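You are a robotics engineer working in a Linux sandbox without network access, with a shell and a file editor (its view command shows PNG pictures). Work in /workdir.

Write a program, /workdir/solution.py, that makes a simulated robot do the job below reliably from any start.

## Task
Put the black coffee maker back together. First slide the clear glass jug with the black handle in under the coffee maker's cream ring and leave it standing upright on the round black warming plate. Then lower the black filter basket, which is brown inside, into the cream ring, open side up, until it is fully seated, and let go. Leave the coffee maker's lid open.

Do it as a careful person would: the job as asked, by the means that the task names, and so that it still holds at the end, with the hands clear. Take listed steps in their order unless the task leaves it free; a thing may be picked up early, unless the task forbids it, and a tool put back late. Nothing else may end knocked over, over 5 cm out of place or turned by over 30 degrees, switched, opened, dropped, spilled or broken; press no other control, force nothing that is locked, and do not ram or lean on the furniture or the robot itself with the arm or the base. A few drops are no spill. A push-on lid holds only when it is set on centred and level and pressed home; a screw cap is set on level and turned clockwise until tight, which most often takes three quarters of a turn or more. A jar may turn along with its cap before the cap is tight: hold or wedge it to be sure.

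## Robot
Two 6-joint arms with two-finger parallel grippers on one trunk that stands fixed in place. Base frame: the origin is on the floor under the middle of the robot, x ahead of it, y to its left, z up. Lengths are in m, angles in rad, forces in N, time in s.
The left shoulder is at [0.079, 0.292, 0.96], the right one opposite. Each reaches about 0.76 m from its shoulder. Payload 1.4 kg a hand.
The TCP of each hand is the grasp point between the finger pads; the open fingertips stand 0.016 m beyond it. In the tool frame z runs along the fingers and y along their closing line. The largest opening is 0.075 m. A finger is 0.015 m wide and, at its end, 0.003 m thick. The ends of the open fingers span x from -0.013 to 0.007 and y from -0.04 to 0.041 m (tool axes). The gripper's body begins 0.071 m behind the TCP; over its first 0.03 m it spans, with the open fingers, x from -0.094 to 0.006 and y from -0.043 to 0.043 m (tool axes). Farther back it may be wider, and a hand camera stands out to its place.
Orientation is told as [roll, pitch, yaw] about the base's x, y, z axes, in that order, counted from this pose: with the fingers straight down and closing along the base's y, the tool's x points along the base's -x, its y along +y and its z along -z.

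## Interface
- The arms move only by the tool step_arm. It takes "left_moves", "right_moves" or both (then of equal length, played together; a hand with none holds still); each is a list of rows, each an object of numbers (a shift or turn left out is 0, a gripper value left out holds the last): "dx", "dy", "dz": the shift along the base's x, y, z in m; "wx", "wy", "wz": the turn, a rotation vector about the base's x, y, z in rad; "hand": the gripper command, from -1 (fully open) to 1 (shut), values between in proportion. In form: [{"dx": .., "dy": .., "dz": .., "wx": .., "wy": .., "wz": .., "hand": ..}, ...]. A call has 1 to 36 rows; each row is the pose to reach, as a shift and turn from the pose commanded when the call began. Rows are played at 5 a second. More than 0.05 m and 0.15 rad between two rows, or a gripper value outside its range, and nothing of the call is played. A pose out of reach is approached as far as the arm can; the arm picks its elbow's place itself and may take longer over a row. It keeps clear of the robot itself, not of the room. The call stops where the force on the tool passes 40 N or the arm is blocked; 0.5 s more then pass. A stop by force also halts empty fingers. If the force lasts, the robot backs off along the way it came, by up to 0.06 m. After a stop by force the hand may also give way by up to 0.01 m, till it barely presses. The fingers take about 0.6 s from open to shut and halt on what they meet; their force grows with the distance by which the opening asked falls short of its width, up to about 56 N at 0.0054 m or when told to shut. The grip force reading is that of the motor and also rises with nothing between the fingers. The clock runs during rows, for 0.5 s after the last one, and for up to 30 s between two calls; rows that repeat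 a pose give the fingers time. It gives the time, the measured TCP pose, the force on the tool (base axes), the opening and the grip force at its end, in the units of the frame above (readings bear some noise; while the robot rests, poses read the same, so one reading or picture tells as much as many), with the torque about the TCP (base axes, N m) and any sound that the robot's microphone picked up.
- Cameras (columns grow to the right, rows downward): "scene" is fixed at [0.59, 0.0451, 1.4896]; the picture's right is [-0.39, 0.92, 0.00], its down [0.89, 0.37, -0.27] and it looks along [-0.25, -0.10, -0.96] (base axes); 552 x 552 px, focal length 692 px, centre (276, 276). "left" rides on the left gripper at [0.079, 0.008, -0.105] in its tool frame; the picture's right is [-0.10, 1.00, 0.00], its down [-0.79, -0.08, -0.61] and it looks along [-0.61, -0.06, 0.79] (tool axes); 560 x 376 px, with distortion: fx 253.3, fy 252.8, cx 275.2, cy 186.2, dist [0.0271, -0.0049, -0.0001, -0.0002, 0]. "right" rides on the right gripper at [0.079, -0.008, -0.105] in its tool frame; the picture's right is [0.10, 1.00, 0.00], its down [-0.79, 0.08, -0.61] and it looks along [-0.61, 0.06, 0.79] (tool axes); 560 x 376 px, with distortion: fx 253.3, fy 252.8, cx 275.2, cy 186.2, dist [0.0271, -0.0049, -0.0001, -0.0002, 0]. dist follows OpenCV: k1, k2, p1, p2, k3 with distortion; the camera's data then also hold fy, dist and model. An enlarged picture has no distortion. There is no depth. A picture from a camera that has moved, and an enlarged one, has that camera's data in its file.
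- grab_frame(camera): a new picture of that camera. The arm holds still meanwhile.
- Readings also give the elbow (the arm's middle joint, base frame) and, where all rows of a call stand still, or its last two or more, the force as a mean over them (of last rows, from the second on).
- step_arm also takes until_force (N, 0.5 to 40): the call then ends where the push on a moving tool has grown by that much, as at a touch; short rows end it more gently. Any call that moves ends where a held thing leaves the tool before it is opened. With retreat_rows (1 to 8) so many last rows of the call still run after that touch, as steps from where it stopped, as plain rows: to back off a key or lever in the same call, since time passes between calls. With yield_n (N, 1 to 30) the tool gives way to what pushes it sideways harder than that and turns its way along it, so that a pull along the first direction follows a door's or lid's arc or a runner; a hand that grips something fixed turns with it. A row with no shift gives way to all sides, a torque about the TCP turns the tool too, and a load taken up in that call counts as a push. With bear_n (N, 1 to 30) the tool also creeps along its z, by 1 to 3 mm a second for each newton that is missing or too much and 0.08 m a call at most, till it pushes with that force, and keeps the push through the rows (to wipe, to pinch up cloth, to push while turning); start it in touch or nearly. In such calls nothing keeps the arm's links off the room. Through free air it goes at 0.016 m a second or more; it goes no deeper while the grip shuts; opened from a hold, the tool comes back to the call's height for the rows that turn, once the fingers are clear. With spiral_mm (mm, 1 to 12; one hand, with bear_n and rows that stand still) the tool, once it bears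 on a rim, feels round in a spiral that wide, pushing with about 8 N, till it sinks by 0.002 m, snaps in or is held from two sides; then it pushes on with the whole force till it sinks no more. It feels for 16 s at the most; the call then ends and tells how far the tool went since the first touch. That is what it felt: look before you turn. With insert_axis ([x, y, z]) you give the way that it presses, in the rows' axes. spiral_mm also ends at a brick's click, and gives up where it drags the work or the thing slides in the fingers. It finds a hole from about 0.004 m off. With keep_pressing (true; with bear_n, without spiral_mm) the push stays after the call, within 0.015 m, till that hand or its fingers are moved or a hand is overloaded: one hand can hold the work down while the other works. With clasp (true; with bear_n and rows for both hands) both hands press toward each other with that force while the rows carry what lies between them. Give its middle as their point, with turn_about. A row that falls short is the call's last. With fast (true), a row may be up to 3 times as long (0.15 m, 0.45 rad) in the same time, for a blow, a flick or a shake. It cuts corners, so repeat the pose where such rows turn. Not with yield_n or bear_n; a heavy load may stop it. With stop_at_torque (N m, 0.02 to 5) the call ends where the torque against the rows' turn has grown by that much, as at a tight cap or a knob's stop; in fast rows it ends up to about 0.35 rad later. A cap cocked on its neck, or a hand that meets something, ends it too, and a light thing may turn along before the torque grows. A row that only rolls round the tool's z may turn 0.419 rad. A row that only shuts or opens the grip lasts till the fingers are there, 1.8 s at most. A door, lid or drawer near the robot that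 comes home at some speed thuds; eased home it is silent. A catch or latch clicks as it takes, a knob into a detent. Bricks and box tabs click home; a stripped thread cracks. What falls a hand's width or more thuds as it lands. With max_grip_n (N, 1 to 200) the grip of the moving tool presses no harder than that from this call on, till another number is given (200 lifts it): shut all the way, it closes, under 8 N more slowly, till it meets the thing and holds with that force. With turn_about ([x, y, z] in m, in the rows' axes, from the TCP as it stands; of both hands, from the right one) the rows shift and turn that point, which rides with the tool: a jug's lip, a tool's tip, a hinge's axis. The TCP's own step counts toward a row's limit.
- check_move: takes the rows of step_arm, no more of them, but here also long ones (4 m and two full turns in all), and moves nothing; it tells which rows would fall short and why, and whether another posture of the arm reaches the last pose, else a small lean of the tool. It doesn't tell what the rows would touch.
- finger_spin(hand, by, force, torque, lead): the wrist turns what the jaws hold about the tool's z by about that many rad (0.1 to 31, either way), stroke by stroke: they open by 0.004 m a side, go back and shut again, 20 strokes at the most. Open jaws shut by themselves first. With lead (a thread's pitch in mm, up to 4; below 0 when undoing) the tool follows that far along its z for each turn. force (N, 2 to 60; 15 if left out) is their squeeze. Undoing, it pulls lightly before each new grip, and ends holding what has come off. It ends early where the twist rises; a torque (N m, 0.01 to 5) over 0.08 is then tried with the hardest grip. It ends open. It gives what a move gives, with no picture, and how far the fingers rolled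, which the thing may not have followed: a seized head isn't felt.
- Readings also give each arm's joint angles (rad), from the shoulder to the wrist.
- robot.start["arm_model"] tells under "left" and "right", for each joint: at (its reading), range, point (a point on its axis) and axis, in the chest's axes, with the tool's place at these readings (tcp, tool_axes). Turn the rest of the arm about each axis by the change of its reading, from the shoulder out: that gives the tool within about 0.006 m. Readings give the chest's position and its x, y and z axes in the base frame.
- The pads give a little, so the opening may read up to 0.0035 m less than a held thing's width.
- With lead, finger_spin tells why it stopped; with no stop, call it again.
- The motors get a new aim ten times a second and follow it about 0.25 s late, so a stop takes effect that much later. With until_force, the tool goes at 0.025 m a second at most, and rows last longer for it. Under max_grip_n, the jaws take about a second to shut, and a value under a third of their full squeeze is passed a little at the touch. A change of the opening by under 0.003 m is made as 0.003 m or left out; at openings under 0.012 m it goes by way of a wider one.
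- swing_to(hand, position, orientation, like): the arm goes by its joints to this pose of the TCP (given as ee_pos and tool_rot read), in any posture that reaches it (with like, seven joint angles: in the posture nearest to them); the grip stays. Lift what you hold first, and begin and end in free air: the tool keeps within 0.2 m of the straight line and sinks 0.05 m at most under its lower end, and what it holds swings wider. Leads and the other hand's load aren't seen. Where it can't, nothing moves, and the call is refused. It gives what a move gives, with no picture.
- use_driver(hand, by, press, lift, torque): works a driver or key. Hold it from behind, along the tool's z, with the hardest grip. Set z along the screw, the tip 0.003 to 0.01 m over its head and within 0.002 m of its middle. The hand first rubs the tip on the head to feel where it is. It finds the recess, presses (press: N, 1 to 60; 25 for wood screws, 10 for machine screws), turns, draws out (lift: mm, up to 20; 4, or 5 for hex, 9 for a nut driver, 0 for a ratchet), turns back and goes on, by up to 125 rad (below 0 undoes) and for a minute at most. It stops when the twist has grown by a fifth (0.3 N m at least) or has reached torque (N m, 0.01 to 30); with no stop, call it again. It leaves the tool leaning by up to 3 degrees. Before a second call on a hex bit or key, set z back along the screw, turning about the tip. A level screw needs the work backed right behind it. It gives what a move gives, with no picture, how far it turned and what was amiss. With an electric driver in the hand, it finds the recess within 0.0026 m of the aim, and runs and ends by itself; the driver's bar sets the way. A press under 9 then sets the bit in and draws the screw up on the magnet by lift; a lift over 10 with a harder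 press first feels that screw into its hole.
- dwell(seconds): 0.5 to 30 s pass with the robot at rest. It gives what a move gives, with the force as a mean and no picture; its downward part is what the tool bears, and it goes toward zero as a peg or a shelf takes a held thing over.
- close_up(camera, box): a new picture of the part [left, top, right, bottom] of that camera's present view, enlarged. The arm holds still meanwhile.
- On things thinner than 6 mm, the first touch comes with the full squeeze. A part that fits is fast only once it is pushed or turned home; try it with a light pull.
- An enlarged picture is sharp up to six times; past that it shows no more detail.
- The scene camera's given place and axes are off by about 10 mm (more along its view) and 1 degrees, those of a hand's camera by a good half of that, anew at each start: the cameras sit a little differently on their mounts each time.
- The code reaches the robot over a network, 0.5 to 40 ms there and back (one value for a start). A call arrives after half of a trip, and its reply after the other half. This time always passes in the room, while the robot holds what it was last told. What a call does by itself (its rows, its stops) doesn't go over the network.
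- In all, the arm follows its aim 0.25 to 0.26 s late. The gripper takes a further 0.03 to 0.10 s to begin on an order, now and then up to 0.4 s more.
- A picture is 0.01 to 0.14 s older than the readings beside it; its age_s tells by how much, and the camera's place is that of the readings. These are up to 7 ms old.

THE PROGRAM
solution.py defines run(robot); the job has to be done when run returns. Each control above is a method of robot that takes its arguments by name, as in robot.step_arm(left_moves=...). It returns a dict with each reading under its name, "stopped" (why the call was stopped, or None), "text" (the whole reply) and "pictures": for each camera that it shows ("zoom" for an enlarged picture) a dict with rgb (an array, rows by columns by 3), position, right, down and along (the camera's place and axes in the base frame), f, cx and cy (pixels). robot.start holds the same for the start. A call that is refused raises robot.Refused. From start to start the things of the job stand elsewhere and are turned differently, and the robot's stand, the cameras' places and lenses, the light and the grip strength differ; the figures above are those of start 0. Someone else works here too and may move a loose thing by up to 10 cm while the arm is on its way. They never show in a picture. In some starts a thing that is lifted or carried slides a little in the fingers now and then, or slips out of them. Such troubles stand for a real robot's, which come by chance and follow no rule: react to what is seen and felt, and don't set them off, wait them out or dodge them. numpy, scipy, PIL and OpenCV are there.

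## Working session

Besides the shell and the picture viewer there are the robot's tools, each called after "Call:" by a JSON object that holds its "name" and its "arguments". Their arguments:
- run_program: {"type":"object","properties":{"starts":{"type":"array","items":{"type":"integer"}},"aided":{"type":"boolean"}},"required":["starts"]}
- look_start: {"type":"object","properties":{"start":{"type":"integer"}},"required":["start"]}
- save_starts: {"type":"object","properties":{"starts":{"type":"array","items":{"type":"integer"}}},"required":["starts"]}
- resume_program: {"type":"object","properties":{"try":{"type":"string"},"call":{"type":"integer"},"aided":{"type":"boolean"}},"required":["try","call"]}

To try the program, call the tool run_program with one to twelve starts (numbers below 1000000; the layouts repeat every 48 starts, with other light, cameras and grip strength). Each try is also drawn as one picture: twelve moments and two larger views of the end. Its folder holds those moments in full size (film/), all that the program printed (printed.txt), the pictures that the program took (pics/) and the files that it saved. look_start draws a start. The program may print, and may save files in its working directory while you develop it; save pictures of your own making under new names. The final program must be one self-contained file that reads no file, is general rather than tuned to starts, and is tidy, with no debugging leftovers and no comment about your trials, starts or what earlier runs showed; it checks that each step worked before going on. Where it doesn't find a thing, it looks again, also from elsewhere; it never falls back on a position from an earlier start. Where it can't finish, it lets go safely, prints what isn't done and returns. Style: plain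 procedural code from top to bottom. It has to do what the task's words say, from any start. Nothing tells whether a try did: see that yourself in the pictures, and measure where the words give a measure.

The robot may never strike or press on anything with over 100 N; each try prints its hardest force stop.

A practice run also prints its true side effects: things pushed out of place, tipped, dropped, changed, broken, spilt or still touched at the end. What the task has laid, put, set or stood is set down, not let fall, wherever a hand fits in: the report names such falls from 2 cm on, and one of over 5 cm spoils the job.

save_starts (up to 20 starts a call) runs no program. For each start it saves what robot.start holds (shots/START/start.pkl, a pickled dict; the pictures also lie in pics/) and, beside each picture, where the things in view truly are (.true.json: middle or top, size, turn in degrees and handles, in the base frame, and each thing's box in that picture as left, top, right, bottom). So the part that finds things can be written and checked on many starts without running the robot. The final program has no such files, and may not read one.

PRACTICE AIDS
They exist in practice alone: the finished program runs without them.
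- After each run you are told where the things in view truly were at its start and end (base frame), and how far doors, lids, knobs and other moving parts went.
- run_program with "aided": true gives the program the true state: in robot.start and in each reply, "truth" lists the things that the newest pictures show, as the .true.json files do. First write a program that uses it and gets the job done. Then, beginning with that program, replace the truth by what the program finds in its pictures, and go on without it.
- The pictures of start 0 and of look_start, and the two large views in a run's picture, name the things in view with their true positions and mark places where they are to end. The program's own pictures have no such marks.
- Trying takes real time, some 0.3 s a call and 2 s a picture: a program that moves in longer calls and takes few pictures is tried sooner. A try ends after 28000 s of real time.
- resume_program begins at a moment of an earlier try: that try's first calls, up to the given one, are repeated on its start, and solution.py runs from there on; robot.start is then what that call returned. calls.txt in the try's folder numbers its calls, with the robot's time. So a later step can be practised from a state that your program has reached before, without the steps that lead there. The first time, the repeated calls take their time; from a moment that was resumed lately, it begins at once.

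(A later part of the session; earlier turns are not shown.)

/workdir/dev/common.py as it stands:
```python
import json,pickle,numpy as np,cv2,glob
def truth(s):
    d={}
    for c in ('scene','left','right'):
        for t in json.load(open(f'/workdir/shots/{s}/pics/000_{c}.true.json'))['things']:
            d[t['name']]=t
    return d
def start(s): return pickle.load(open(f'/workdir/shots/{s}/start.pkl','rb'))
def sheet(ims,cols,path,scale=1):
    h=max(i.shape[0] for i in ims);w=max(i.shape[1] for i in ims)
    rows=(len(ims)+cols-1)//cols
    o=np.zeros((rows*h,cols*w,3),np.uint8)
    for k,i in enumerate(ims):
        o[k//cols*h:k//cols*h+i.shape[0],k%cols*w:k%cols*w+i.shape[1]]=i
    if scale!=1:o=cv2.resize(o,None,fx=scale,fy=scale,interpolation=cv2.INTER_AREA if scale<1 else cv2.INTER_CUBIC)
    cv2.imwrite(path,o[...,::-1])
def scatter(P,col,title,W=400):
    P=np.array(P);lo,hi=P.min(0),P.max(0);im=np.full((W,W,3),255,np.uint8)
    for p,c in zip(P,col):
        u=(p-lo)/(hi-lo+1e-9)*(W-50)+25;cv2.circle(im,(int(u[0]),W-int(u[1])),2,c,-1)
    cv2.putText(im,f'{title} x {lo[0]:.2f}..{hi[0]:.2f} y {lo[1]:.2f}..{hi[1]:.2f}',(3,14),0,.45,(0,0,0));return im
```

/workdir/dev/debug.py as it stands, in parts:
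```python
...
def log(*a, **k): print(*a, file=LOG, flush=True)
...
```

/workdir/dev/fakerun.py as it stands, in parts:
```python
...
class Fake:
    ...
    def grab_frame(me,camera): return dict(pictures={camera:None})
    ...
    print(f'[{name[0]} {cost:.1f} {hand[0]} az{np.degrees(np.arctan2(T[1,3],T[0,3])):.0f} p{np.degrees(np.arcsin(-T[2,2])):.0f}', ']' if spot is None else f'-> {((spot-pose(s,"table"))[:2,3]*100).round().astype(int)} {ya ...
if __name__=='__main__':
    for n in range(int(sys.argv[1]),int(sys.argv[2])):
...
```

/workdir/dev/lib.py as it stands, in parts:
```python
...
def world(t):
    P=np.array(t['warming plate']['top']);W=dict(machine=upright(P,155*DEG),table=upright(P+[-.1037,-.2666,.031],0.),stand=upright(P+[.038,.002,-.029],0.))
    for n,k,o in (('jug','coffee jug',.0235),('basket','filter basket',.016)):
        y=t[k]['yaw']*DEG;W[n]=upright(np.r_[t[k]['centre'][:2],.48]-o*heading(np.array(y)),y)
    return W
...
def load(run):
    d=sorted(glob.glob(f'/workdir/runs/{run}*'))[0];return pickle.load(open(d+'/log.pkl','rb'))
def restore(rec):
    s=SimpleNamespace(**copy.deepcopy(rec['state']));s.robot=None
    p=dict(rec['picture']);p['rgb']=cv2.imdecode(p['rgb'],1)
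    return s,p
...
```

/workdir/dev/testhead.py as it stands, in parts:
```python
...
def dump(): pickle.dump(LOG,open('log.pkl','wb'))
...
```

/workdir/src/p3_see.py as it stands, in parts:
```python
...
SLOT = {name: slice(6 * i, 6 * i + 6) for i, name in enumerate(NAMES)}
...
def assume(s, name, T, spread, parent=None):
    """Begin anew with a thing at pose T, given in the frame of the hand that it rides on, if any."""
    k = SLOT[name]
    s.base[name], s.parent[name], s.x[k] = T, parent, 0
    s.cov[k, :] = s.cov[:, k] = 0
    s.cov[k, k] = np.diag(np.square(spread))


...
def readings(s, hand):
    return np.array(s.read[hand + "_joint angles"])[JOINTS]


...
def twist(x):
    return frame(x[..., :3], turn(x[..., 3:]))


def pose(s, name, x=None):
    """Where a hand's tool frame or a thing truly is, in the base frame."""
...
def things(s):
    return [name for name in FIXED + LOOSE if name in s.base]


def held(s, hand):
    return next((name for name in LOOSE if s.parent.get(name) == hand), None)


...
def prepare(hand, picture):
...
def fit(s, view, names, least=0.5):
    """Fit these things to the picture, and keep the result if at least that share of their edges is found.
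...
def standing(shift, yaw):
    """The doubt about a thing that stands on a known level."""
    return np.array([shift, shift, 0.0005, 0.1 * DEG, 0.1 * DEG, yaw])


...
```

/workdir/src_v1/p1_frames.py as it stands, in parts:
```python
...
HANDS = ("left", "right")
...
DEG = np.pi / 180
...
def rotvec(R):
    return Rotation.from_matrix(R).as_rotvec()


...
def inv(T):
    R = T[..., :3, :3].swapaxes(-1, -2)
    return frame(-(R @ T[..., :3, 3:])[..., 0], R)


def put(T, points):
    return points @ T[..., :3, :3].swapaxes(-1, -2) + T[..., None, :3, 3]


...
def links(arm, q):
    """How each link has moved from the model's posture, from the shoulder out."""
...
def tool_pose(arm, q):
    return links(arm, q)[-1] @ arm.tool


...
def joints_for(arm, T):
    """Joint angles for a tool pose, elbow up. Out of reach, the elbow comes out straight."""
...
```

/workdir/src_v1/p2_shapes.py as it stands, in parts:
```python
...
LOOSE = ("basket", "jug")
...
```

View /workdir/view/o.png

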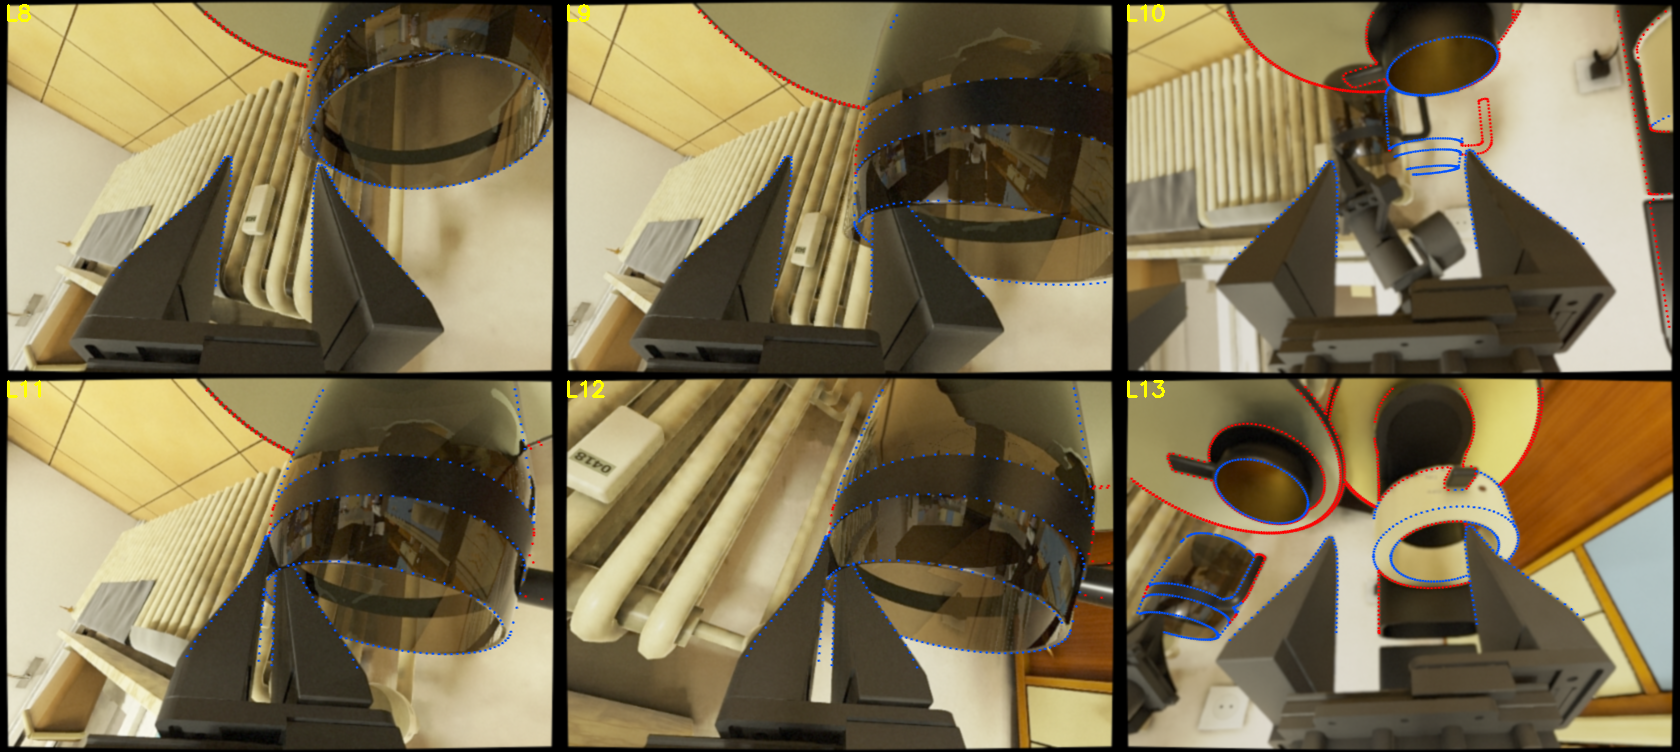

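```bash
cd /workdir && cat > /tmp/r5.py <<'EOF'
exec(open('/workdir/dev/lib.py').read())
np.set_printoptions(precision=1,suppress=True,linewidth=170)
for run in sorted(glob.glob('/workdir/runs/01[12]*')):
    REC,M=load(run.split('/')[-1]);out=[]
    for i,r in enumerate(REC):
        s,p=restore(r);h=r['hand']
        C=tool_pose(s.arm[h],readings(s,h))@s.base[h+' camera']
        d=(np.array(p['position'])-C[:3,3])*1e3;a=np.degrees(np.arccos(np.clip(np.array(p['along'])@C[:3,2],-1,1)))
        if np.linalg.norm(d)>1.5 or a>.4: out.append(f'L{i}{h[0]} {d} {a:.1f}')
    print(run[-10:],out)
print(p.keys())
EOF
sed -i "s#glob.glob(f'/workdir/runs/{run}\*'))\[0\]#glob.glob(f'/workdir/runs/{run}'))[0]#" dev/lib.py; python /tmp/r5.py; sed -n 20,34p runs/012_start10/calls.txt
```

```text
011_start0 ['L3l [-0.5  0.5  0.1] 0.7', 'L7r [ 0.  -0.1 -0.7] 0.6', 'L17l [-0.2  0.1  0.2] 0.6', 'L22r [ 0.2 -0.4 -0.3] 0.4', 'L24r [ 0.3 -0.4 -0.7] 0.5', 'L26l [-0.2 -0.2 -0.1] 0.5', 'L28r [ 0.2 -0.1 -0.6] 0.7', 'L31r [ 0.   0.1 -0.9] 0.5', 'L34l [0.3 0.1 0.2] 0.4', 'L38r [ 0.1  0.  -1.3] 0.5', 'L39l [-0.5  0.6 -0.5] 0.5', 'L40r [ 0.2  0.  -1.1] 0.5', 'L43r [ 0.3 -0.1 -0.6] 0.5']
11_start18 ['L3l [0.4 0.1 0.2] 0.5', 'L5r [-0.7  0.3 -0. ] 0.6', 'L18r [-0.4 -0.5  0.5] 0.5', 'L21l [0.6 0.2 0. ] 0.6', 'L22r [-0.6 -1.   0.3] 0.6', 'L24r [-0.5  0.1  0.2] 0.6', 'L26r [-0.9 -0.  -0.4] 0.6', 'L29r [-0.4 -0.   0. ] 0.6']
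012_start1 ['L2r [0.1 0.1 0. ] 0.6', 'L5r [-0.   0.2 -0.1] 0.5', 'L13r [-0.7 -0.1 -0.2] 0.6', 'L15r [-0.8  0.1 -0.1] 0.6', 'L19r [-0.6 -0.2  0.1] 0.5', 'L21l [-0.  -0.7  0.3] 0.5', 'L22r [-0.2  0.4  0.3] 0.4', 'L30l [ 0.3 -0.7  0.9] 0.6', 'L32r [-0.5  0.2  0. ] 0.5', 'L33l [ 0.7 -0.5  0.9] 0.8', 'L35r [-0.5  0.1 -0.2] 0.7', 'L37l [ 0.5 -0.9  0.6] 0.7', 'L42r [-0.1  0.5  0.7] 0.7', 'L43l [ 1.2 -1.   0.8] 0.5', 'L44r [-0.2  0.4 -0.2] 0.6', 'L47r [-0.1 -0.3  0.3] 0.4']
12_start10 ['L1r [ 0.1 -0.1  0.2] 0.4', 'L2r [0.4 0.1 0.1] 0.5', 'L4r [ 0.2 -0.  -0.2] 0.4', 'L7r [-0.2  0.1 -0. ] 0.4', 'L9r [-0.5  0.9 -0.1] 0.7', 'L11r [-3.8 -1.  -0.7] 0.6', 'L23l [ 0.1 -0.4  0.5] 0.6', 'L24r [ 0.5  0.3 -0.1] 0.6', 'L26l [-0.6 -0.   0.1] 0.5', 'L27l [-1.6  0.2 -0.1] 0.4', 'L29l [-0.5 -0.3  0.1] 0.5', 'L30l [-0.8 -0.2 -0.1] 0.4', 'L31r [-0.   0.5 -0.2] 0.5', 'L33l [-0.4  0.4 -0.2] 0.6', 'L35l [-0.3  0.3 -0.1] 0.4', 'L38r [ 0.3 -0.4 -0.5] 0.6', 'L39l [-0.1  0.6 -0.2] 0.5']
12_start11 ['L9r [ 0.1 -0.7  0.3] 0.5', 'L12r [0.7 0.1 0. ] 0.7', 'L16l [ 0.3 -0.1  0. ] 0.4', 'L20r [-0.1 -0.9 -0.2] 0.7', 'L21l [0.5 0.2 0.1] 0.6', 'L30l [0.6 0.3 0.3] 0.5']
12_start12 ['L1r [ 0.3 -0.2 -0. ] 0.8', 'L4l [ 0.3 -0.1  0.1] 0.4', 'L9r [ 0.4 -0.5  0.2] 0.8', 'L10l [ 0.1  0.7 -0.6] 0.5', 'L11r [ 0.1 -0.2  0.3] 0.7', 'L12r [-0. -0.  0.] 0.7', 'L13l [ 0.3  0.5 -0. ] 0.7', 'L15l [ 0.1 -0.1 -0.3] 0.5', 'L16l [-0.  -0.2 -0.1] 0.5', 'L18r [-0.4 -0.7  0.3] 0.5', 'L19l [ 0.3  0.5 -0.4] 0.6', 'L20r [-0.3 -1.  -0.4] 0.8', 'L23l [ 0.2 -0.1  0.2] 0.5', 'L24r [-0.4 -1.3 -0.5] 0.5', 'L27r [-0.2 -0.3 -0.1] 0.7', 'L28r [-0.4 -0.2 -0.2] 0.7', 'L33l [0.4 0.2 0.3] 0.8', 'L34r [-0.5 -0.9 -0.2] 0.6', 'L36r [-0.6 -0.   0. ] 0.6']
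012_start2 ['L1r [ 0.2 -0.2  0. ] 0.5', 'L4l [-0.7 -1.2 -0.1] 0.4', 'L7r [ 0.  -0.3  0.5] 0.4', 'L10l [-0.2 -1.  -0.2] 0.4', 'L15r [-0.4 -0.1  0.2] 0.4', 'L18l [ 0.1 -0.3  0.4] 0.7', 'L33r [-0.2  0.3 -0.1] 0.7', 'L37l [ 0.  -0.4  0.5] 0.5', 'L40l [0.2 0.1 0.6] 0.6', 'L41r [-0.5  0.4  0.2] 0.4', 'L43r [-0.5  0.5  0.2] 0.4']
012_start3 ['L3l [ 0.1  0.1 -0.1] 0.5', 'L5r [ 0.1  0.2 -0.1] 0.6', 'L9r [ 0.1  0.  -0.4] 0.7', 'L10l [ 0.4  0.6 -0.3] 0.5', 'L13l [ 0.1  0.6 -0.6] 0.4', 'L21l [ 0.7  0.  -0.1] 0.5', 'L22r [-0.  -0.5 -0.1] 0.5', 'L25l [ 0.3  0.4 -0.5] 0.8', 'L37l [ 0.2  0.8 -0.5] 0.5', 'L41l [0.6 0.5 0.2] 0.7', 'L45r [-0.4 -0.6 -0.3] 0.4']
012_start4 ['L1r [-0.2  0.2  0.2] 0.5', 'L10l [0.3 0.3 0.1] 0.5', 'L11r [-0.4 -0.   0.3] 0.6', 'L16l [ 0.3  0.8 -0.6] 0.6', 'L19l [ 0.  -0.5  0.4] 0.7', 'L22r [-0.1 -0.  -0. ] 0.4', 'L23l [ 0.5  0.8 -0. ] 0.5', 'L31r [-0.9 -0.1 -0.5] 0.5', 'L42l [ 0.3  0.6 -0. ] 0.5']
012_start5 ['L0l [-0.2 -0.   0.2] 0.5', 'L2r [ 0.4  0.3 -0.3] 0.5', 'L3l [-0.2 -0.2  0. ] 0.4', 'L6r [-1.1 -0.   0. ] 0.8', 'L10l [-0.1 -0.5 -0. ] 0.4', 'L16l [ 0.6 -0.4  0.7] 0.5', 'L19l [ 0.1 -0.4  0.7] 0.8', 'L20r [0.3 0.3 0.2] 0.6', 'L22r [-0.2  0.2 -0.5] 0.6', 'L23l [ 0.4 -0.7  0.6] 0.4', 'L25l [ 0.6 -0.2  0.5] 0.5', 'L26r [-0.1  0.7 -0.4] 0.6', 'L35r [ 0.3 -0.1  0.2] 0.5', 'L36r [-0.1  0.3 -0.3] 0.5', 'L37l [-0.1 -0.1  0.1] 0.6', 'L39l [ 0.2  0.4 -0.3] 0.6', 'L46l [ 0.3 -0.1  0.2] 0.4', 'L47r [0.2 0.4 0.1] 0.6']
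012_start6 ['L0l [-0.1 -0.1 -0.1] 0.6', 'L1r [ 0.1 -0.3 -0. ] 0.5', 'L2r [-0.5  0.4  0.3] 0.4', 'L4l [ 0.5  0.5 -0.3] 0.6', 'L6l [ 0.3  0.5 -0.3] 0.5', 'L14r [0.3 0.3 0. ] 0.5', 'L15r [-0.4  0.3  0.2] 0.5', 'L17r [-1.1 -1.2  0.2] 0.2', 'L18l [ 0.3 -0.1 -0.3] 0.7', 'L23r [-1.2 -1.1 -0.8] 0.4', 'L25l [ 0.5 -0.2 -0.1] 0.5', 'L26l [-0.7  0.4 -0.7] 0.5', 'L27r [-1.  -1.2 -0. ] 0.6', 'L28l [ 0.2  0.1 -0.5] 0.4', 'L30r [-0.7 -1.3 -0.3] 0.5', 'L32l [-0.6 -0.  -0.5] 0.6', 'L35r [-0.8 -0.4  0.3] 0.5', 'L37r [-0.9 -1.2 -0.6] 0.2', 'L38l [ 0.2 -0.1 -0.4] 0.6', 'L45l [ 0.4 -0.4  0. ] 0.5', 'L47r [-1.  -1.2 -0.5] 0.0', 'L49r [-1.  -1.2 -0.5] 0.0']
012_start7 ['L12r [-0.6  0.4  0. ] 0.4', 'L15l [ 0.1 -0.3  0.5] 0.7', 'L16l [ 0.4 -0.1  0.6] 0.5', 'L20r [-0.8  0.2  0.5] 0.5', 'L26l [-0.5  0.4  0.1] 0.7', 'L27r [-1.   0.1  0. ] 0.5', 'L32r [-1.3 -0.2 -0.2] 0.6', 'L33l [-0.  -0.9  0.3] 0.6', 'L34r [-0.6  0.1  0.8] 0.7', 'L38l [-0.1 -0.2  0.2] 0.7']
012_start8 ['L4l [-0.1 -0.7  0.7] 0.5', 'L5r [-0.4 -0.2  0.3] 0.7', 'L8l [0.1 0.3 0.1] 0.5', 'L9r [ 0.  -0.4 -0.1] 0.5', 'L12r [ 0.1 -0.4 -0.4] 0.6', 'L13r [ 0.1 -0.  -0.1] 0.4', 'L15l [-0.2 -0.3  0.7] 0.4', 'L16r [-0.5 -0.5 -0.3] 0.5', 'L19r [ 0.5  0.4 -0.3] 0.6', 'L20l [ 0.3 -0.9  0.7] 0.5', 'L21r [ 0.6 -0.5 -0.3] 0.4', 'L26l [-0.5 -0.2  0.1] 0.4', 'L28l [ 0.1 -0.2  0.7] 0.4', 'L29l [-0.1 -0.6  0.9] 0.4', 'L32l [-0.   0.5  0.5] 0.7', 'L39l [-0.6  0.2  0.4] 0.5', 'L43l [-0.5  0.   0.2] 0.4', 'L45r [ 0.3  0.  -0.6] 0.5', 'L46l [0.4 0.4 1.1] 0.5']
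012_start9 ['L8l [-0.5  0.5  0.1] 0.4', 'L12r [ 0.3 -0.7 -0.2] 0.4', 'L14r [ 0.3 -0.7 -0. ] 0.4']
dict_keys(['position', 'right', 'down', 'along', 'f', 'cx', 'cy', 'fy', 'dist', 'model', 'age_s', 'rgb'])
20 52.0 s step_arm
21 53.3 s step_arm
22 54.6 s step_arm
23 55.6 s step_arm
24 57.1 s step_arm
25 59.7 s step_arm
26 59.7 s grab_frame
27 60.7 s grab_frame
28 62.9 s step_arm
29 64.7 s step_arm
30 71.0 s step_arm
31 71.0 s grab_frame
32 75.5 s step_arm
33 75.5 s grab_frame
34 80.9 s step_arm
```

```bash
cd /workdir && cat > solution.py <<'EOF'
import numpy as np
def run(robot):
    def tr(o): return [(t['centre'],t['tilt']) for t in o.get('truth') or [] if t['name']=='coffee jug']
    print(robot.start['text'][:700])
    for k in range(6):
        o=robot.grab_frame(camera='scene');print(o.get('t'),tr(o))
    for k in range(5):
        o=robot.dwell(seconds=0.5);print(o['t'],o['right_joint angles'],o['right_wrist_force'],o['right_grip_width'])
        o=robot.grab_frame(camera='scene');print(tr(o))
EOF
```

```text
(no output)
```

Call:
{"name": "resume_program", "arguments": {"try": "runs/012_start10", "call": 25, "aided": true}}

```text
start 10: the program ran to its end; ended at 65 s after 16 calls; force stops 0; side effects: coffee jug is still touched; picture: runs/013_start10/film.png
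truly, at the start (base frame, m): coffee jug middle [0.543, -0.167, 0.547], turned 30.0 degrees; warming plate top [0.556, 0.168, 0.449], turned -115.0 degrees; filter basket middle [0.455, -0.025, 0.526], turned -135.0 degrees; basket holder top [0.556, 0.168, 0.603], turned -115.0 degrees; floor cloth middle [0.305, -0.672, 0.695], its own corners [[0.4, -0.492, 0.656], [0.125, -0.768, 0.658], [0.222, -0.865, 0.706], [0.497, -0.588, 0.706]], 84% lying open; coffee maker switch middle [0.478, 0.204, 0.639], turned to 0.0 degrees (shut 0.0, open 50.0); radiator valve middle [0.584, -0.357, 0.668], turned to 0.0 degrees (shut 0.0, open 250.0); coffee maker lid middle [0.713, 0.094, 0.819], turned to 100.0 degrees (shut 0.0, open 100.0)
truly, at the end (base frame, m): coffee jug middle [0.533, -0.181, 0.573], turned 21.0 degrees; warming plate top [0.556, 0.168, 0.449], turned -115.0 degrees; filter basket middle [0.455, -0.025, 0.526], turned -135.0 degrees; basket holder top [0.556, 0.168, 0.603], turned -115.0 degrees; coffee maker switch middle [0.478, 0.204, 0.639], turned to 0.0 degrees (shut 0.0, open 50.0); high side table middle [0.453, -0.099, 0.239], turned -135.0 degrees; radiator valve middle [0.584, -0.357, 0.668], turned to 0.0 degrees (shut 0.0, open 250.0); coffee maker middle [0.592, 0.151, 0.561], turned -115.0 degrees; coffee maker lid middle [0.713, 0.094, 0.819], turned to 100.0 degrees (shut 0.0, open 100.0); low side table middle [0.594, 0.17, 0.209], turned -135.0 degrees
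truly, parts that move: coffee maker switch turns from 0 (shut) to 50 (open) degrees: 0 at the start, 0 to 0 on the way, 0 at the end; radiator valve turns from 0 (shut) to 250 (open) degrees: 0 at the start, 0 to 0 on the way, 0 at the end; coffee maker lid turns from 0 (shut) to 100 (open) degrees: 100 at the start, 100 to 100 on the way, 100 at the end
t: 59.7
left_ee_pos: [0.3748, 0.0362, 0.6899]
left_tool_rot: [0.087, -0.927, -1.14]
left_wrist_force: [0.6, 0.8, 1.5]
left_torque: [0.03, 0.01, 0.01]
left_grip_width: 0.0752
left_grip_force: 0.0
left_joint angles: [0.593, 0.908, 0.0, 2.374, -1.021, 1.223, -0.339]
left_elbow: [0.249, 0.173, 1.1228]
right_ee_pos: [0.4761, -0.1818, 0.6307]
right_tool_rot: [-0.323, -0.485, -1.381]
right_wrist_force: [-10.8, -3.4, 2.0]
right_torque: [0.0, 0.06, 0.02]
right_grip_width: 0.0044
right_grip_force: 50.0
right_joint angles: [0.339, 1.616, 0.0, 0.559, 1.391, 1.974, 1.887]
right_elbow: [0.3281, -0.2058, 0.9479]
right joints allow a turn about the tool's z of: [0.0, -0.175]
chest position: [0.0002, -0.0, 0
None [([0.48, -0.2, 0.549], 4)]
None [([0.481, -0.199, 0.55], 4)]
None [([0.481, -0.199, 0.55], 4)]
None [([0.482, -0.199, 0.55], 4)]
None [([0.483, -0.199, 0.551], 4)]
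None [([0.485, -0.198, 0.552], 4)]
60.9 [0.339, 1.62, 0.0, 0.562, 1.408, 1.974, 1.887] [-10.4, -4.5, 2.5] 0.0044
[([0.526, -0.183, 0.57], 3)]
62.0 [0.339, 1.62, 0.0, 0.553, 1.412, 1.974, 1.887] [-10.8, -3.1, 2.1] 0.0044
[([0.533, -0.181, 0.574], 4)]
63.0 [0.339, 1.62, 0.0, 0.553, 1.412, 1.974, 1.887] [-10.6, -4.1, 2.0] 0.0044
[([0.533, -0.181, 0.574], 4)]
64.1 [0.339, 1.62, 0.0, 0.553, 1.412, 1.974, 1.887] [-10.8, -3.9, 3.0] 0.0044
[([0.533, -0.181, 0.573], 4)]
65.2 [0.339, 1.62, 0.0, 0.553, 1.412, 1.974, 1.887] [-10.3, -3.8, 1.5] 0.0044
[([0.533, -0.181, 0.573], 4)]
```

```bash
cd /workdir && cat > dev/ident.py <<'EOF'
exec(open('/workdir/dev/lib.py').read())
import os
for run in sys.argv[1:]:
    REC,M=load(run);last,_=restore(REC[-1]);out=[]
    for i,r in enumerate(REC):
        s,p=restore(r);h=r['hand'];t=r['truth']
        if i<2 or not all(k in t for k in ('warming plate','coffee jug','filter basket')) or len(things(s))<5: continue
        view=prepare(h,p)
        fit(s,view,things(s),0.5)
        W=world(t);W['jug'][2,3]=round(t['coffee jug']['centre'][2]-.0675,3);W['basket'][2,3]=t['filter basket']['centre'][2]-.046
        G=W['machine']@inv(pose(s,'machine'))       # gauge
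        cam=G@pose(s,h+' camera');mount=last.base[h+' camera']@twist(last.x[SLOT[h+' camera']])
        names=[n for n in things(s) if not s.parent[n]]
        for n in names: assume(s,n,W[n],standing(.0005,.3*DEG))
        assume(s,h+' camera',cam,np.repeat([.008,1.5*DEG],3))
        for n in LOOSE:
            if s.parent[n]: assume(s,n,W[n],np.zeros(6)+1e-6)
        r1=fit(s,view,names,.5)
        if not r1 or r1.share<.65: continue
        k=SLOT[h+' camera'];T=pose(s,h+' camera')
        out.append(dict(i=i,hand=h,q=readings(s,h),cam=T,cov=s.cov[k,k].copy(),mount=mount,read=tool_pose(s.arm[h],readings(s,h)),held=held(restore(r)[0],h),share=r1.share,F=s.read[h+'_wrist_force'],arm=s.arm[h]))
    pickle.dump(out,open(f'/tmp/id_{run}.pkl','wb'));print(run,len(out),flush=True)
EOF
export OMP_NUM_THREADS=1; (python dev/ident.py 012_start1 012_start2 012_start3 012_start4 012_start5 012_start6 011_start0 & python dev/ident.py 012_start7 012_start8 012_start10 012_start11 012_start12 011_start18 012_start9; wait)
cat > /tmp/i2.py <<'EOF'
exec(open('/workdir/dev/lib.py').read())
np.set_printoptions(precision=1,suppress=True,linewidth=190,floatmode='fixed')
for run in sys.argv[1:]:
  D=pickle.load(open(f'/tmp/id_{run}.pkl','rb'))
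  for h in HANDS:
    print(run,h)
    for d in D:
        if d['hand']!=h: continue
        T=d['cam']@inv(d['mount']);R=d['read'];sd=np.sqrt(np.diag(d['cov']))
        if sd[:3].max()>.002: continue
        print(f"{d['i']:2d}",'q',d['q'],'dp',(T-R)[:3,3]*1e3,'rot base',rotvec(T[:3,:3]@R[:3,:3].T)/DEG,'tool',rotvec(R[:3,:3].T@T[:3,:3])/DEG,'dq',(joints_for(d['arm'],T)-d['q'])/DEG,d['held'] or '')
EOF
python /tmp/i2.py 012_start10 012_start5
```

```text
012_start7 35
012_start1 44
012_start8 48
012_start2 44
012_start3 42
012_start4 42
012_start5 45
012_start6 47
011_start0 41Traceback (most recent call last):
  File "/workdir/dev/ident.py", line 11, in <module>
    G=W['machine']@inv(pose(s,'machine'))       # gauge
                       ~~~~^^^^^^^^^^^^^
  File "/workdir/src/p3_see.py", line 60, in pose
    T = s.base[name] @ twist(x[..., SLOT[name]])
        ~~~~~~^^^^^^
KeyError: 'machine'
Traceback (most recent call last):
  File "/tmp/i2.py", line 4, in <module>
    D=pickle.load(open(f'/tmp/id_{run}.pkl','rb'))
                  ~~~~^^^^^^^^^^^^^^^^^^^^^^^^^^^
FileNotFoundError: [Errno 2] No such file or directory: '/tmp/id_012_start10.pkl'
```

```bash
cd /workdir && sed -i "s/or len(things(s))<5: continue/or len(things(s))<5 or 'machine' not in s.base: continue/" dev/ident.py; export OMP_NUM_THREADS=1; (python dev/ident.py 012_start10 012_start11  & python dev/ident.py  012_start12 011_start18 012_start9; wait); python /tmp/i2.py 012_start10 012_start5
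```

```text
012_start12 38
012_start10 35
011_start18 28
012_start11 36
012_start9 16
012_start10 left
 3 q [ 0.3  0.7  2.0  0.0  1.5 -0.3] dp [-3.3  7.3 -4.2] rot base [ 1.0  4.3 -0.9] tool [1.7 4.2 0.4] dq [-1.0  2.0 -4.0  6.6 -0.7 -1.7] 
 5 q [ 0.2  0.7  1.9  0.2  1.3 -0.7] dp [-3.5  5.9 -2.4] rot base [ 0.5  4.4 -0.6] tool [ 3.2  3.1 -0.6] dq [-0.9  2.1 -4.5  7.1 -0.6 -1.4] 
 6 q [ 0.6  0.9  2.4 -1.0  1.2 -0.3] dp [  5.5  16.7 -11.8] rot base [ 3.1  3.2 -0.0] tool [ 1.0  4.3 -0.9] dq [-2.7  0.1 -2.5  7.7 -1.5 -2.6] 
10 q [ 0.6  0.9  2.4 -1.0  1.2 -0.3] dp [  5.2  15.8 -11.8] rot base [3.0 3.0 0.0] tool [ 0.9  4.1 -0.8] dq [-2.6  0.2 -2.4  7.3 -1.3 -2.5] 
13 q [ 0.4  0.7  2.0 -0.0  1.6  0.1] dp [-2.3  9.7 -4.5] rot base [ 1.7  4.0 -1.0] tool [0.0 4.3 1.1] dq [-1.3  1.8 -3.6  6.0 -0.7 -2.2] 
14 q [ 0.7  1.2  1.9 -0.8  1.3 -0.2] dp [  8.9  19.1 -14.4] rot base [ 3.8  3.1 -0.2] tool [ 0.7  4.9 -0.4] dq [-2.6  0.9 -3.2  7.8 -1.5 -2.6] 
17 q [ 0.7  1.2  1.9 -0.8  1.3 -0.2] dp [ 10.2  20.2 -15.6] rot base [ 3.7  3.2 -0.8] tool [ 1.3  4.8 -0.3] dq [-3.0  1.2 -3.5  7.9 -2.3 -3.1] 
19 q [ 0.9  1.2  1.8 -0.8  1.7  0.1] dp [ 11.8  22.1 -16.3] rot base [ 4.6  1.9 -0.3] tool [-0.8  4.5  2.0] dq [-2.7  1.0 -1.6  4.9 -1.7 -2.9] 
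20 q [ 1.1  1.4  1.4 -0.8  2.3  0.4] dp [ 14.9  20.8 -18.9] rot base [ 6.0  1.4 -0.5] tool [-1.7  3.1  5.1] dq [-2.5  1.6 -1.5  3.4 -1.9 -3.8] 
21 q [ 1.1  1.6  1.2 -0.8  2.3  0.5] dp [ 15.7  22.1 -18.7] rot base [ 5.9  1.3 -0.7] tool [-1.5  3.0  5.1] dq [-2.7  1.7 -1.6  3.1 -2.2 -4.1] 
26 q [-0.2  1.6  2.0 -1.2  0.5 -0.9] dp [ 7.4 -2.1 -7.8] rot base [-1.0  4.1 -0.0] tool [ 1.6  1.2 -3.7] dq [ 0.7 -0.3 -3.8  7.3  0.3  1.3] jug
27 q [-0.2  1.6  1.9 -1.0  0.5 -0.9] dp [ 6.5 -2.4 -8.2] rot base [-0.9  4.4 -0.0] tool [ 1.8  1.4 -3.9] dq [ 0.6  0.4 -4.6  7.8  0.3  1.0] jug
29 q [-0.2  1.6  1.6 -0.8  0.5 -0.8] dp [ 8.9 -1.4 -7.5] rot base [-0.8  4.4 -0.5] tool [ 2.2  1.5 -3.6] dq [ 0.4  1.1 -6.3  9.9 -0.0 -0.2] jug
30 q [-0.3  1.6  1.7 -0.6  0.5 -1.0] dp [ 5.2 -7.3 -6.2] rot base [-1.3  4.2 -0.4] tool [ 2.2  1.0 -3.7] dq [ 1.2  1.1 -4.7  6.7  0.3  1.6] 
33 q [0.7 1.1 1.7 0.2 1.9 1.4] dp [ 3.8 18.2 -0.6] rot base [ 3.5  3.9 -0.7] tool [-4.7  0.7  2.2] dq [-2.3  1.5 -4.0  6.8  0.1 -3.1] 
34 q [0.8 1.3 1.3 0.4 2.1 1.6] dp [ 5.6 18.7 -1.5] rot base [ 3.8  3.5 -0.5] tool [-4.3 -0.2  2.9] dq [-2.1  2.1 -4.7  6.4  0.2 -3.0] 
37 q [0.8 1.3 1.3 0.4 2.1 1.6] dp [ 3.3 19.8 -2.0] rot base [ 3.7  3.7 -0.7] tool [-4.3  0.0  3.1] dq [-2.0  1.7 -3.9  6.0  0.1 -3.1] basket
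42 q [ 0.2  0.9  1.5  0.1  1.4 -0.3] dp [-3.2  6.2 -7.7] rot base [ 0.9  4.8 -0.2] tool [ 1.2  4.7 -0.4] dq [-0.6  3.1 -6.0  7.9 -0.2 -0.8] 
012_start10 right
 4 q [ 0.4  0.9  1.6  0.6  1.5 -0.5] dp [-3.4  4.4  2.0] rot base [ 1.5 -4.1 -1.6] tool [ 2.4 -3.8  1.3] dq [ 0.8 -3.8  7.0 -7.7  0.5  2.3] 
 7 q [0.4 1.1 1.3 0.8 1.6 0.0] dp [-3.7  5.0 -1.3] rot base [ 1.7 -4.5 -1.7] tool [-0.3 -4.7  1.9] dq [ 0.6 -4.5  8.9 -9.1 -0.0  2.2] 
16 q [ 0.2  1.1  1.7 -0.1  1.4 -0.8] dp [-4.7 -1.1 11.4] rot base [ 1.2 -4.5 -1.6] tool [ 3.8 -3.0  0.9] dq [ 0.1 -3.6  7.8 -9.1  0.6  1.6] 
18 q [ 0.2  1.2  1.0  0.9  0.9 -1.3] dp [-6.0 -2.8  3.7] rot base [ 0.4 -4.2 -1.7] tool [ 4.3 -0.5 -1.2] dq [ -0.0  -7.3  14.3 -12.5   0.7   2.0] 
22 q [ 0.2  1.2  1.0  0.9  0.9 -1.3] dp [-6.0 -2.4  3.6] rot base [ 0.3 -4.2 -1.7] tool [ 4.3 -0.4 -1.2] dq [  0.1  -7.3  14.3 -12.5   0.7   2.1] 
24 q [ 0.2  1.2  1.0  0.9  0.9 -1.3] dp [-6.1 -2.3  4.0] rot base [ 0.4 -4.2 -1.7] tool [ 4.3 -0.5 -1.3] dq [  0.1  -7.3  14.3 -12.4   0.7   2.1] 
28 q [ 0.2  1.2  1.0  0.9  0.9 -1.3] dp [-6.3 -1.7  3.3] rot base [ 0.4 -4.1 -1.7] tool [ 4.3 -0.5 -1.2] dq [  0.1  -7.2  14.3 -12.6   0.6   2.2] 
31 q [ 0.2  1.2  1.0  0.9  0.9 -1.3] dp [-6.9 -1.7  3.8] rot base [ 0.4 -4.2 -1.7] tool [ 4.3 -0.5 -1.2] dq [  0.1  -7.5  14.7 -12.7   0.7   2.2] 
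012_start5 left
 3 q [0.3 0.7 2.0 0.0 1.6 0.1] dp [-0.8  5.0 -3.3] rot base [ 4.1  1.8 -5.3] tool [-1.3  2.9  6.1] dq [ 0.6  1.6 -2.9  4.3  1.4 -5.6] 
 4 q [ 0.4  0.8  1.8  0.1  0.9 -1.0] dp [ 8.7  6.5 -5.3] rot base [ 2.2 -1.1 -4.1] tool [1.9 2.3 3.7] dq [-0.7  2.3 -4.7  6.4  0.8 -6.6] 
13 q [ 0.4  0.8  1.8  0.1  0.9 -1.0] dp [ 8.8  5.3 -5.3] rot base [ 2.2 -1.3 -4.5] tool [2.0 2.3 4.2] dq [-0.5  2.4 -5.0  6.6  0.9 -7.0] 
15 q [ 0.8  1.1  2.1 -0.9  1.2 -0.3] dp [ 11.6   8.7 -10.0] rot base [ 4.4 -2.4 -3.0] tool [0.4 3.0 5.0] dq [-1.3  0.8 -2.8  5.4 -0.3 -6.8] 
16 q [ 0.9  1.3  1.9 -1.3  1.4  0.0] dp [ 14.9   8.9 -13.4] rot base [ 5.2 -3.2 -1.9] tool [-0.5  2.9  5.6] dq [-1.7  0.8 -2.6  4.8 -1.0 -6.8] 
21 q [0.3 0.7 2.0 0.0 1.6 0.1] dp [-0.8  5.4 -3.7] rot base [ 4.2  1.6 -5.3] tool [-1.5  2.8  6.2] dq [ 0.5  1.6 -2.8  4.2  1.4 -5.7] 
23 q [ 0.8  1.1  2.1 -1.0  1.5  0.1] dp [ 10.8  10.8 -10.5] rot base [ 5.5 -2.0 -3.1] tool [-0.8  3.1  5.8] dq [-1.3  0.7 -2.5  5.0 -0.3 -7.0] 
24 q [ 0.9  1.3  2.0 -1.2  1.4  0.0] dp [ 12.9  10.2 -12.5] rot base [ 5.1 -3.1 -2.0] tool [-0.8  2.8  5.5] dq [-1.5  0.8 -2.1  4.2 -0.4 -6.6] 
25 q [ 0.9  1.5  1.8 -1.3  1.4  0.0] dp [ 12.1  11.2 -13.0] rot base [ 5.1 -3.0 -0.8] tool [-1.9  2.8  4.9] dq [-1.0  0.8 -1.9  4.0  1.0 -5.8] 
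29 q [ 0.8  1.6  2.3 -1.3  2.5  1.0] dp [ 6.0  6.0 -2.9] rot base [ 7.5  3.2 -2.5] tool [-1.8 -0.2  8.4] dq [-1.1 -0.9 -2.1  4.0  0.5 -8.1] jug
30 q [ 0.7  1.6  2.1 -1.3  2.5  0.9] dp [ 3.2  5.4 -5.1] rot base [ 7.6  3.6 -2.4] tool [-2.1  0.3  8.5] dq [-0.4 -0.6 -2.5  5.5  0.8 -6.8] jug
31 q [ 0.7  1.5  2.0 -1.1  2.4  0.9] dp [ 1.3  5.2 -6.4] rot base [ 7.7  4.1 -1.8] tool [-2.7  0.6  8.5] dq [ 0.1 -0.2 -3.2  7.1  1.5 -5.6] jug
33 q [ 0.6  1.5  1.8 -1.0  2.4  0.8] dp [ 2.4  4.9 -6.6] rot base [ 7.8  4.6 -1.8] tool [-2.8  1.0  8.7] dq [-0.0  0.3 -4.0  7.7  1.2 -5.8] jug
34 q [ 0.7  1.6  1.8 -0.9  2.5  1.0] dp [ 2.8  9.3 -4.4] rot base [ 7.9  3.8 -2.3] tool [-2.3  0.3  8.8] dq [-0.7  0.3 -2.8  5.0  0.8 -7.1] 
37 q [ 0.6  1.1  1.7 -0.2  1.4 -0.2] dp [ 6.7 10.6 -5.3] rot base [ 4.4 -0.0 -4.8] tool [-0.2  3.4  5.6] dq [-0.6  1.6 -3.9  5.6  0.8 -6.5] 
38 q [ 0.7  1.3  1.4  0.0  1.3 -0.5] dp [ 9.7  9.7 -6.2] rot base [ 3.5 -0.8 -4.7] tool [0.9 3.3 4.8] dq [-0.9  2.5 -5.5  6.8  0.6 -6.7] 
39 q [ 0.7  1.4  1.2  0.0  1.3 -0.5] dp [ 8.8 10.1 -6.1] rot base [ 3.7 -0.8 -4.6] tool [0.8 3.5 4.7] dq [-0.8  2.5 -5.8  7.1  0.8 -6.5] 
45 q [ 0.3  0.9  1.7  0.1  1.2 -0.5] dp [ 1.9  6.5 -6.1] rot base [ 3.4  0.4 -4.2] tool [0.6 3.2 4.4] dq [ 0.0  1.9 -3.5  4.8  1.2 -5.5] basket
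46 q [ 0.3  0.8  1.7  0.2  1.2 -0.5] dp [ 3.0  5.4 -6.7] rot base [ 3.6  0.5 -4.2] tool [0.5 3.3 4.4] dq [ 0.1  2.3 -4.1  5.0  1.4 -5.3] 
012_start5 right
 2 q [0.4 0.8 1.7 0.5 1.6 0.2] dp [-0.7  1.6  2.4] rot base [ 1.7 -1.9 -2.3] tool [-0.9 -2.1  2.5] dq [-0.1 -2.1  3.4 -3.6 -0.4  2.3] 
 5 q [0.4 0.9 1.7 0.4 1.7 0.6] dp [-0.4  3.8  2.9] rot base [ 1.8 -2.1 -1.8] tool [-1.8 -1.6  2.3] dq [ 0.1 -2.0  3.2 -3.5 -0.6  2.0] 
 6 q [0.4 1.0 1.8 0.2 2.1 1.8] dp [-1.3  6.9  5.3] rot base [ 1.1 -2.8 -2.2] tool [-1.6 -0.0  3.4] dq [ 1.3 -1.4  2.2 -1.8  0.5  3.9] 
 7 q [0.5 1.2 1.8 0.2 2.1 1.8] dp [-3.6  2.5  3.2] rot base [ 1.9 -3.4 -1.8] tool [-2.4  0.7  3.6] dq [ 0.6 -1.7  4.7 -5.5 -0.0  2.8] 
12 q [ 0.3  1.0  1.9  0.4  1.1 -1.1] dp [-0.9 -0.3  1.2] rot base [ 0.6 -1.6 -2.4] tool [ 2.2 -1.5  1.3] dq [-0.3 -1.6  3.4 -4.6 -0.3  2.3] 
14 q [ 0.2  1.4  1.0  0.5  0.7 -1.2] dp [-3.6 -2.1  4.1] rot base [ 0.8 -0.6 -1.3] tool [ 1.3 -0.9  0.3] dq [-0.3 -3.0  6.1 -5.2 -0.4  1.6] 
18 q [ 0.2  1.4  1.0  0.5  0.7 -1.2] dp [-3.4 -3.2  3.1] rot base [ 0.9 -0.3 -1.5] tool [ 1.4 -0.9  0.8] dq [-0.4 -2.7  5.9 -5.1 -0.4  1.9] 
20 q [ 0.1  0.4  2.5 -0.2  1.3 -0.6] dp [-1.0 -1.6  6.2] rot base [ 1.7 -1.6 -1.9] tool [ 0.8 -2.3  1.8] dq [-1.0 -2.2  2.3 -2.4 -0.9  1.5] 
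22 q [ 0.1  1.1  1.0  0.9  0.9 -1.4] dp [-2.6 -1.7  3.0] rot base [ 0.7 -0.7 -1.5] tool [ 1.5 -0.7  0.8] dq [-0.3 -2.8  5.1 -4.1 -0.4  1.7] 
26 q [ 0.1  1.1  1.0  0.9  0.9 -1.4] dp [-2.7 -1.5  2.5] rot base [ 0.8 -0.8 -1.5] tool [ 1.5 -0.8  0.6] dq [-0.3 -2.8  5.3 -4.3 -0.6  1.6] 
28 q [ 0.1  1.1  1.0  0.9  0.9 -1.4] dp [-2.0 -1.8  3.5] rot base [ 0.9 -1.0 -1.6] tool [ 1.8 -0.9  0.6] dq [-0.4 -3.0  5.5 -4.7 -0.6  1.6] 
32 q [ 0.1  1.1  1.0  0.9  0.9 -1.4] dp [-1.4 -3.3  2.7] rot base [ 0.8 -0.8 -1.5] tool [ 1.6 -0.9  0.7] dq [-0.6 -2.5  4.7 -3.9 -0.6  1.3] 
35 q [ 0.1  1.1  1.0  0.9  0.9 -1.4] dp [-1.4 -3.4  3.1] rot base [ 0.9 -0.8 -1.6] tool [ 1.6 -0.9  0.7] dq [-0.6 -2.6  4.9 -4.1 -0.6  1.5] 
```

```bash
cd /workdir && cat > /tmp/i3.py <<'EOF'
exec(open('/workdir/dev/lib.py').read())
np.set_printoptions(precision=2,suppress=True,linewidth=190,floatmode='fixed')
sets=[]
for f in sorted(glob.glob('/tmp/id_*.pkl')):
  D=pickle.load(open(f,'rb'))
  for h in HANDS:
    L=[]
    for d in D:
        if d['hand']!=h or np.sqrt(np.diag(d['cov']))[:3].max()>.003: continue
        if any(np.linalg.norm(d['q']-e['q'])<.15 for e in L): continue
        T=d['cam']@inv(d['mount']);R=d['read']
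        d['e']=np.r_[(T-R)[:3,3],rotvec(T[:3,:3]@R[:3,:3].T)]
        # covariance at TCP in base axes
        Rc=d['cam'][:3,:3];r=T[:3,3]-d['cam'][:3,3];A=np.zeros((6,6));A[:3,:3]=Rc;A[3:,3:]=Rc;A[:3,3:]=-np.cross(np.eye(3),r)@Rc
        d['C']=A@d['cov']@A.T
        mv=links(d['arm'],d['q']);ax=np.array([m[:3,:3]@a for m,a in zip(mv,d['arm'].axis)]);pt=np.array([put(m,p[None])[0] for m,p in zip(mv,d['arm'].point)])
        d['Jw']=ax.T;d['Jv']=np.cross(ax,R[:3,3]-pt).T;d['mv']=mv;L.append(d)
    if len(L)>=6: sets.append((f[8:-4],h,L))
pickle.dump(sets,open('/tmp/sets.pkl','wb'))
Z3=np.zeros((3,3));Z6=np.zeros((3,6));I=np.eye(3)
def P(M): return np.r_[M,0*M]
def W(M): return np.r_[0*M,M]
blocks=dict(
 joint=lambda d:np.r_[d['Jv'],d['Jw']], jw=lambda d:W(d['Jw']), jv=lambda d:P(d['Jv']),
 pb=lambda d:P(I), wb=lambda d:W(I), pt=lambda d:P(d['read'][:3,:3]), wt=lambda d:W(d['read'][:3,:3]),
 p1=lambda d:P(d['mv'][0][:3,:3]), w1=lambda d:W(d['mv'][0][:3,:3]),
 pq=lambda d:P(np.kron(I,d['q']-(.4,1.1,1.6,0,1.57,0))), wq=lambda d:W(np.kron(I,d['q']-(.4,1.1,1.6,0,1.57,0))),
 px=lambda d:P(np.kron(I,d['read'][:3,3]-(.45,0,.65))), wx=lambda d:W(np.kron(I,d['read'][:3,3]-(.45,0,.65))),
)
from scipy.optimize import minimize
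def study(names,split=()):
    Bs=[[np.concatenate([blocks[n](d) for d in L]) for n in names] for _,_,L in sets]
    ys=[np.concatenate([d['e'] for d in L]) for _,_,L in sets]
    from scipy.linalg import block_diag
    Cs=[block_diag(*[d['C'] for d in L]) for _,_,L in sets]
    sizes=[b.shape[1] if n in split else 1 for n,b in zip(names,Bs[0])]
    def K(th,k):
        v=np.exp(th);parts=np.split(v[:-2],np.cumsum(sizes)[:-1])
        return sum((b*p**2)@b.T for b,p in zip(Bs[k],parts))+Cs[k]*.3+np.diag(np.tile(np.repeat(v[-2:]**2,3),len(ys[k])//6))
    def nll(th):
        o=0
        for k,y in enumerate(ys):
            c=np.linalg.cholesky(K(th,k));z=np.linalg.solve(c,y);o+=.5*z@z+np.log(np.diag(c)).sum()
        return o
    r=minimize(nll,np.log(np.r_[np.full(sum(sizes),.01),.002,.005]),method='L-BFGS-B',options=dict(maxiter=40))
    E=[]
    for k,y in enumerate(ys):
        Ki=np.linalg.inv(K(r.x,k));a=Ki@y
        for i in range(0,len(y),6): E.append(np.linalg.solve(Ki[i:i+6,i:i+6],a[i:i+6]))
    E=np.array(E);v=np.exp(r.x)*1e3
    print(names,f'nll {r.fun:.0f} LOO pos {np.sqrt((E[:,:3]**2).sum(1).mean())*1e3:.1f} rot {np.sqrt((E[:,3:]**2).sum(1).mean())/DEG:.2f}',v,flush=True)
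if __name__=='__main__':
  print(len(sets),sum(len(L) for *_,L in sets))
  study(['joint'],['joint']);study(['jw','jv'],['jw','jv']);study(['pb','wb','pt','wt']);study(['joint','jw','pb','wb','pt','wt','p1','w1'])
  study(['joint','jw','jv','pb','wb','pt','wt','p1','w1','pq','wq','px','wx'])
EOF
OMP_NUM_THREADS=1 timeout 550 python /tmp/i3.py
```

```text
26 301
['joint'] nll -8407 LOO pos 6.2 rot 0.66 [11.64 26.88 53.59 69.96 26.22 40.18  3.41  5.77]
['jw', 'jv'] nll -8645 LOO pos 5.5 rot 0.60 [ 9.74 25.32 25.32 25.32 25.98 38.52 13.13  9.86 10.61 16.46 26.33 56.58  2.88  4.91]
['pb', 'wb', 'pt', 'wt'] nll -7978 LOO pos 6.0 rot 1.08 [ 3.98 31.98  1.79 24.42  3.30  9.84]
['joint', 'jw', 'pb', 'wb', 'pt', 'wt', 'p1', 'w1'] nll -9093 LOO pos 3.3 rot 0.56 [28.27  2.49  9.30  8.60  1.89  2.89  4.73  0.13  1.30  4.02]
['joint', 'jw', 'jv', 'pb', 'wb', 'pt', 'wt', 'p1', 'w1', 'pq', 'wq', 'px', 'wx'] nll -9260 LOO pos 3.0 rot 0.53 [27.90  0.04  0.16  7.64  6.84  1.49  2.34  5.11  0.06  0.53  2.57  8.35 16.51  0.95  2.80]
```

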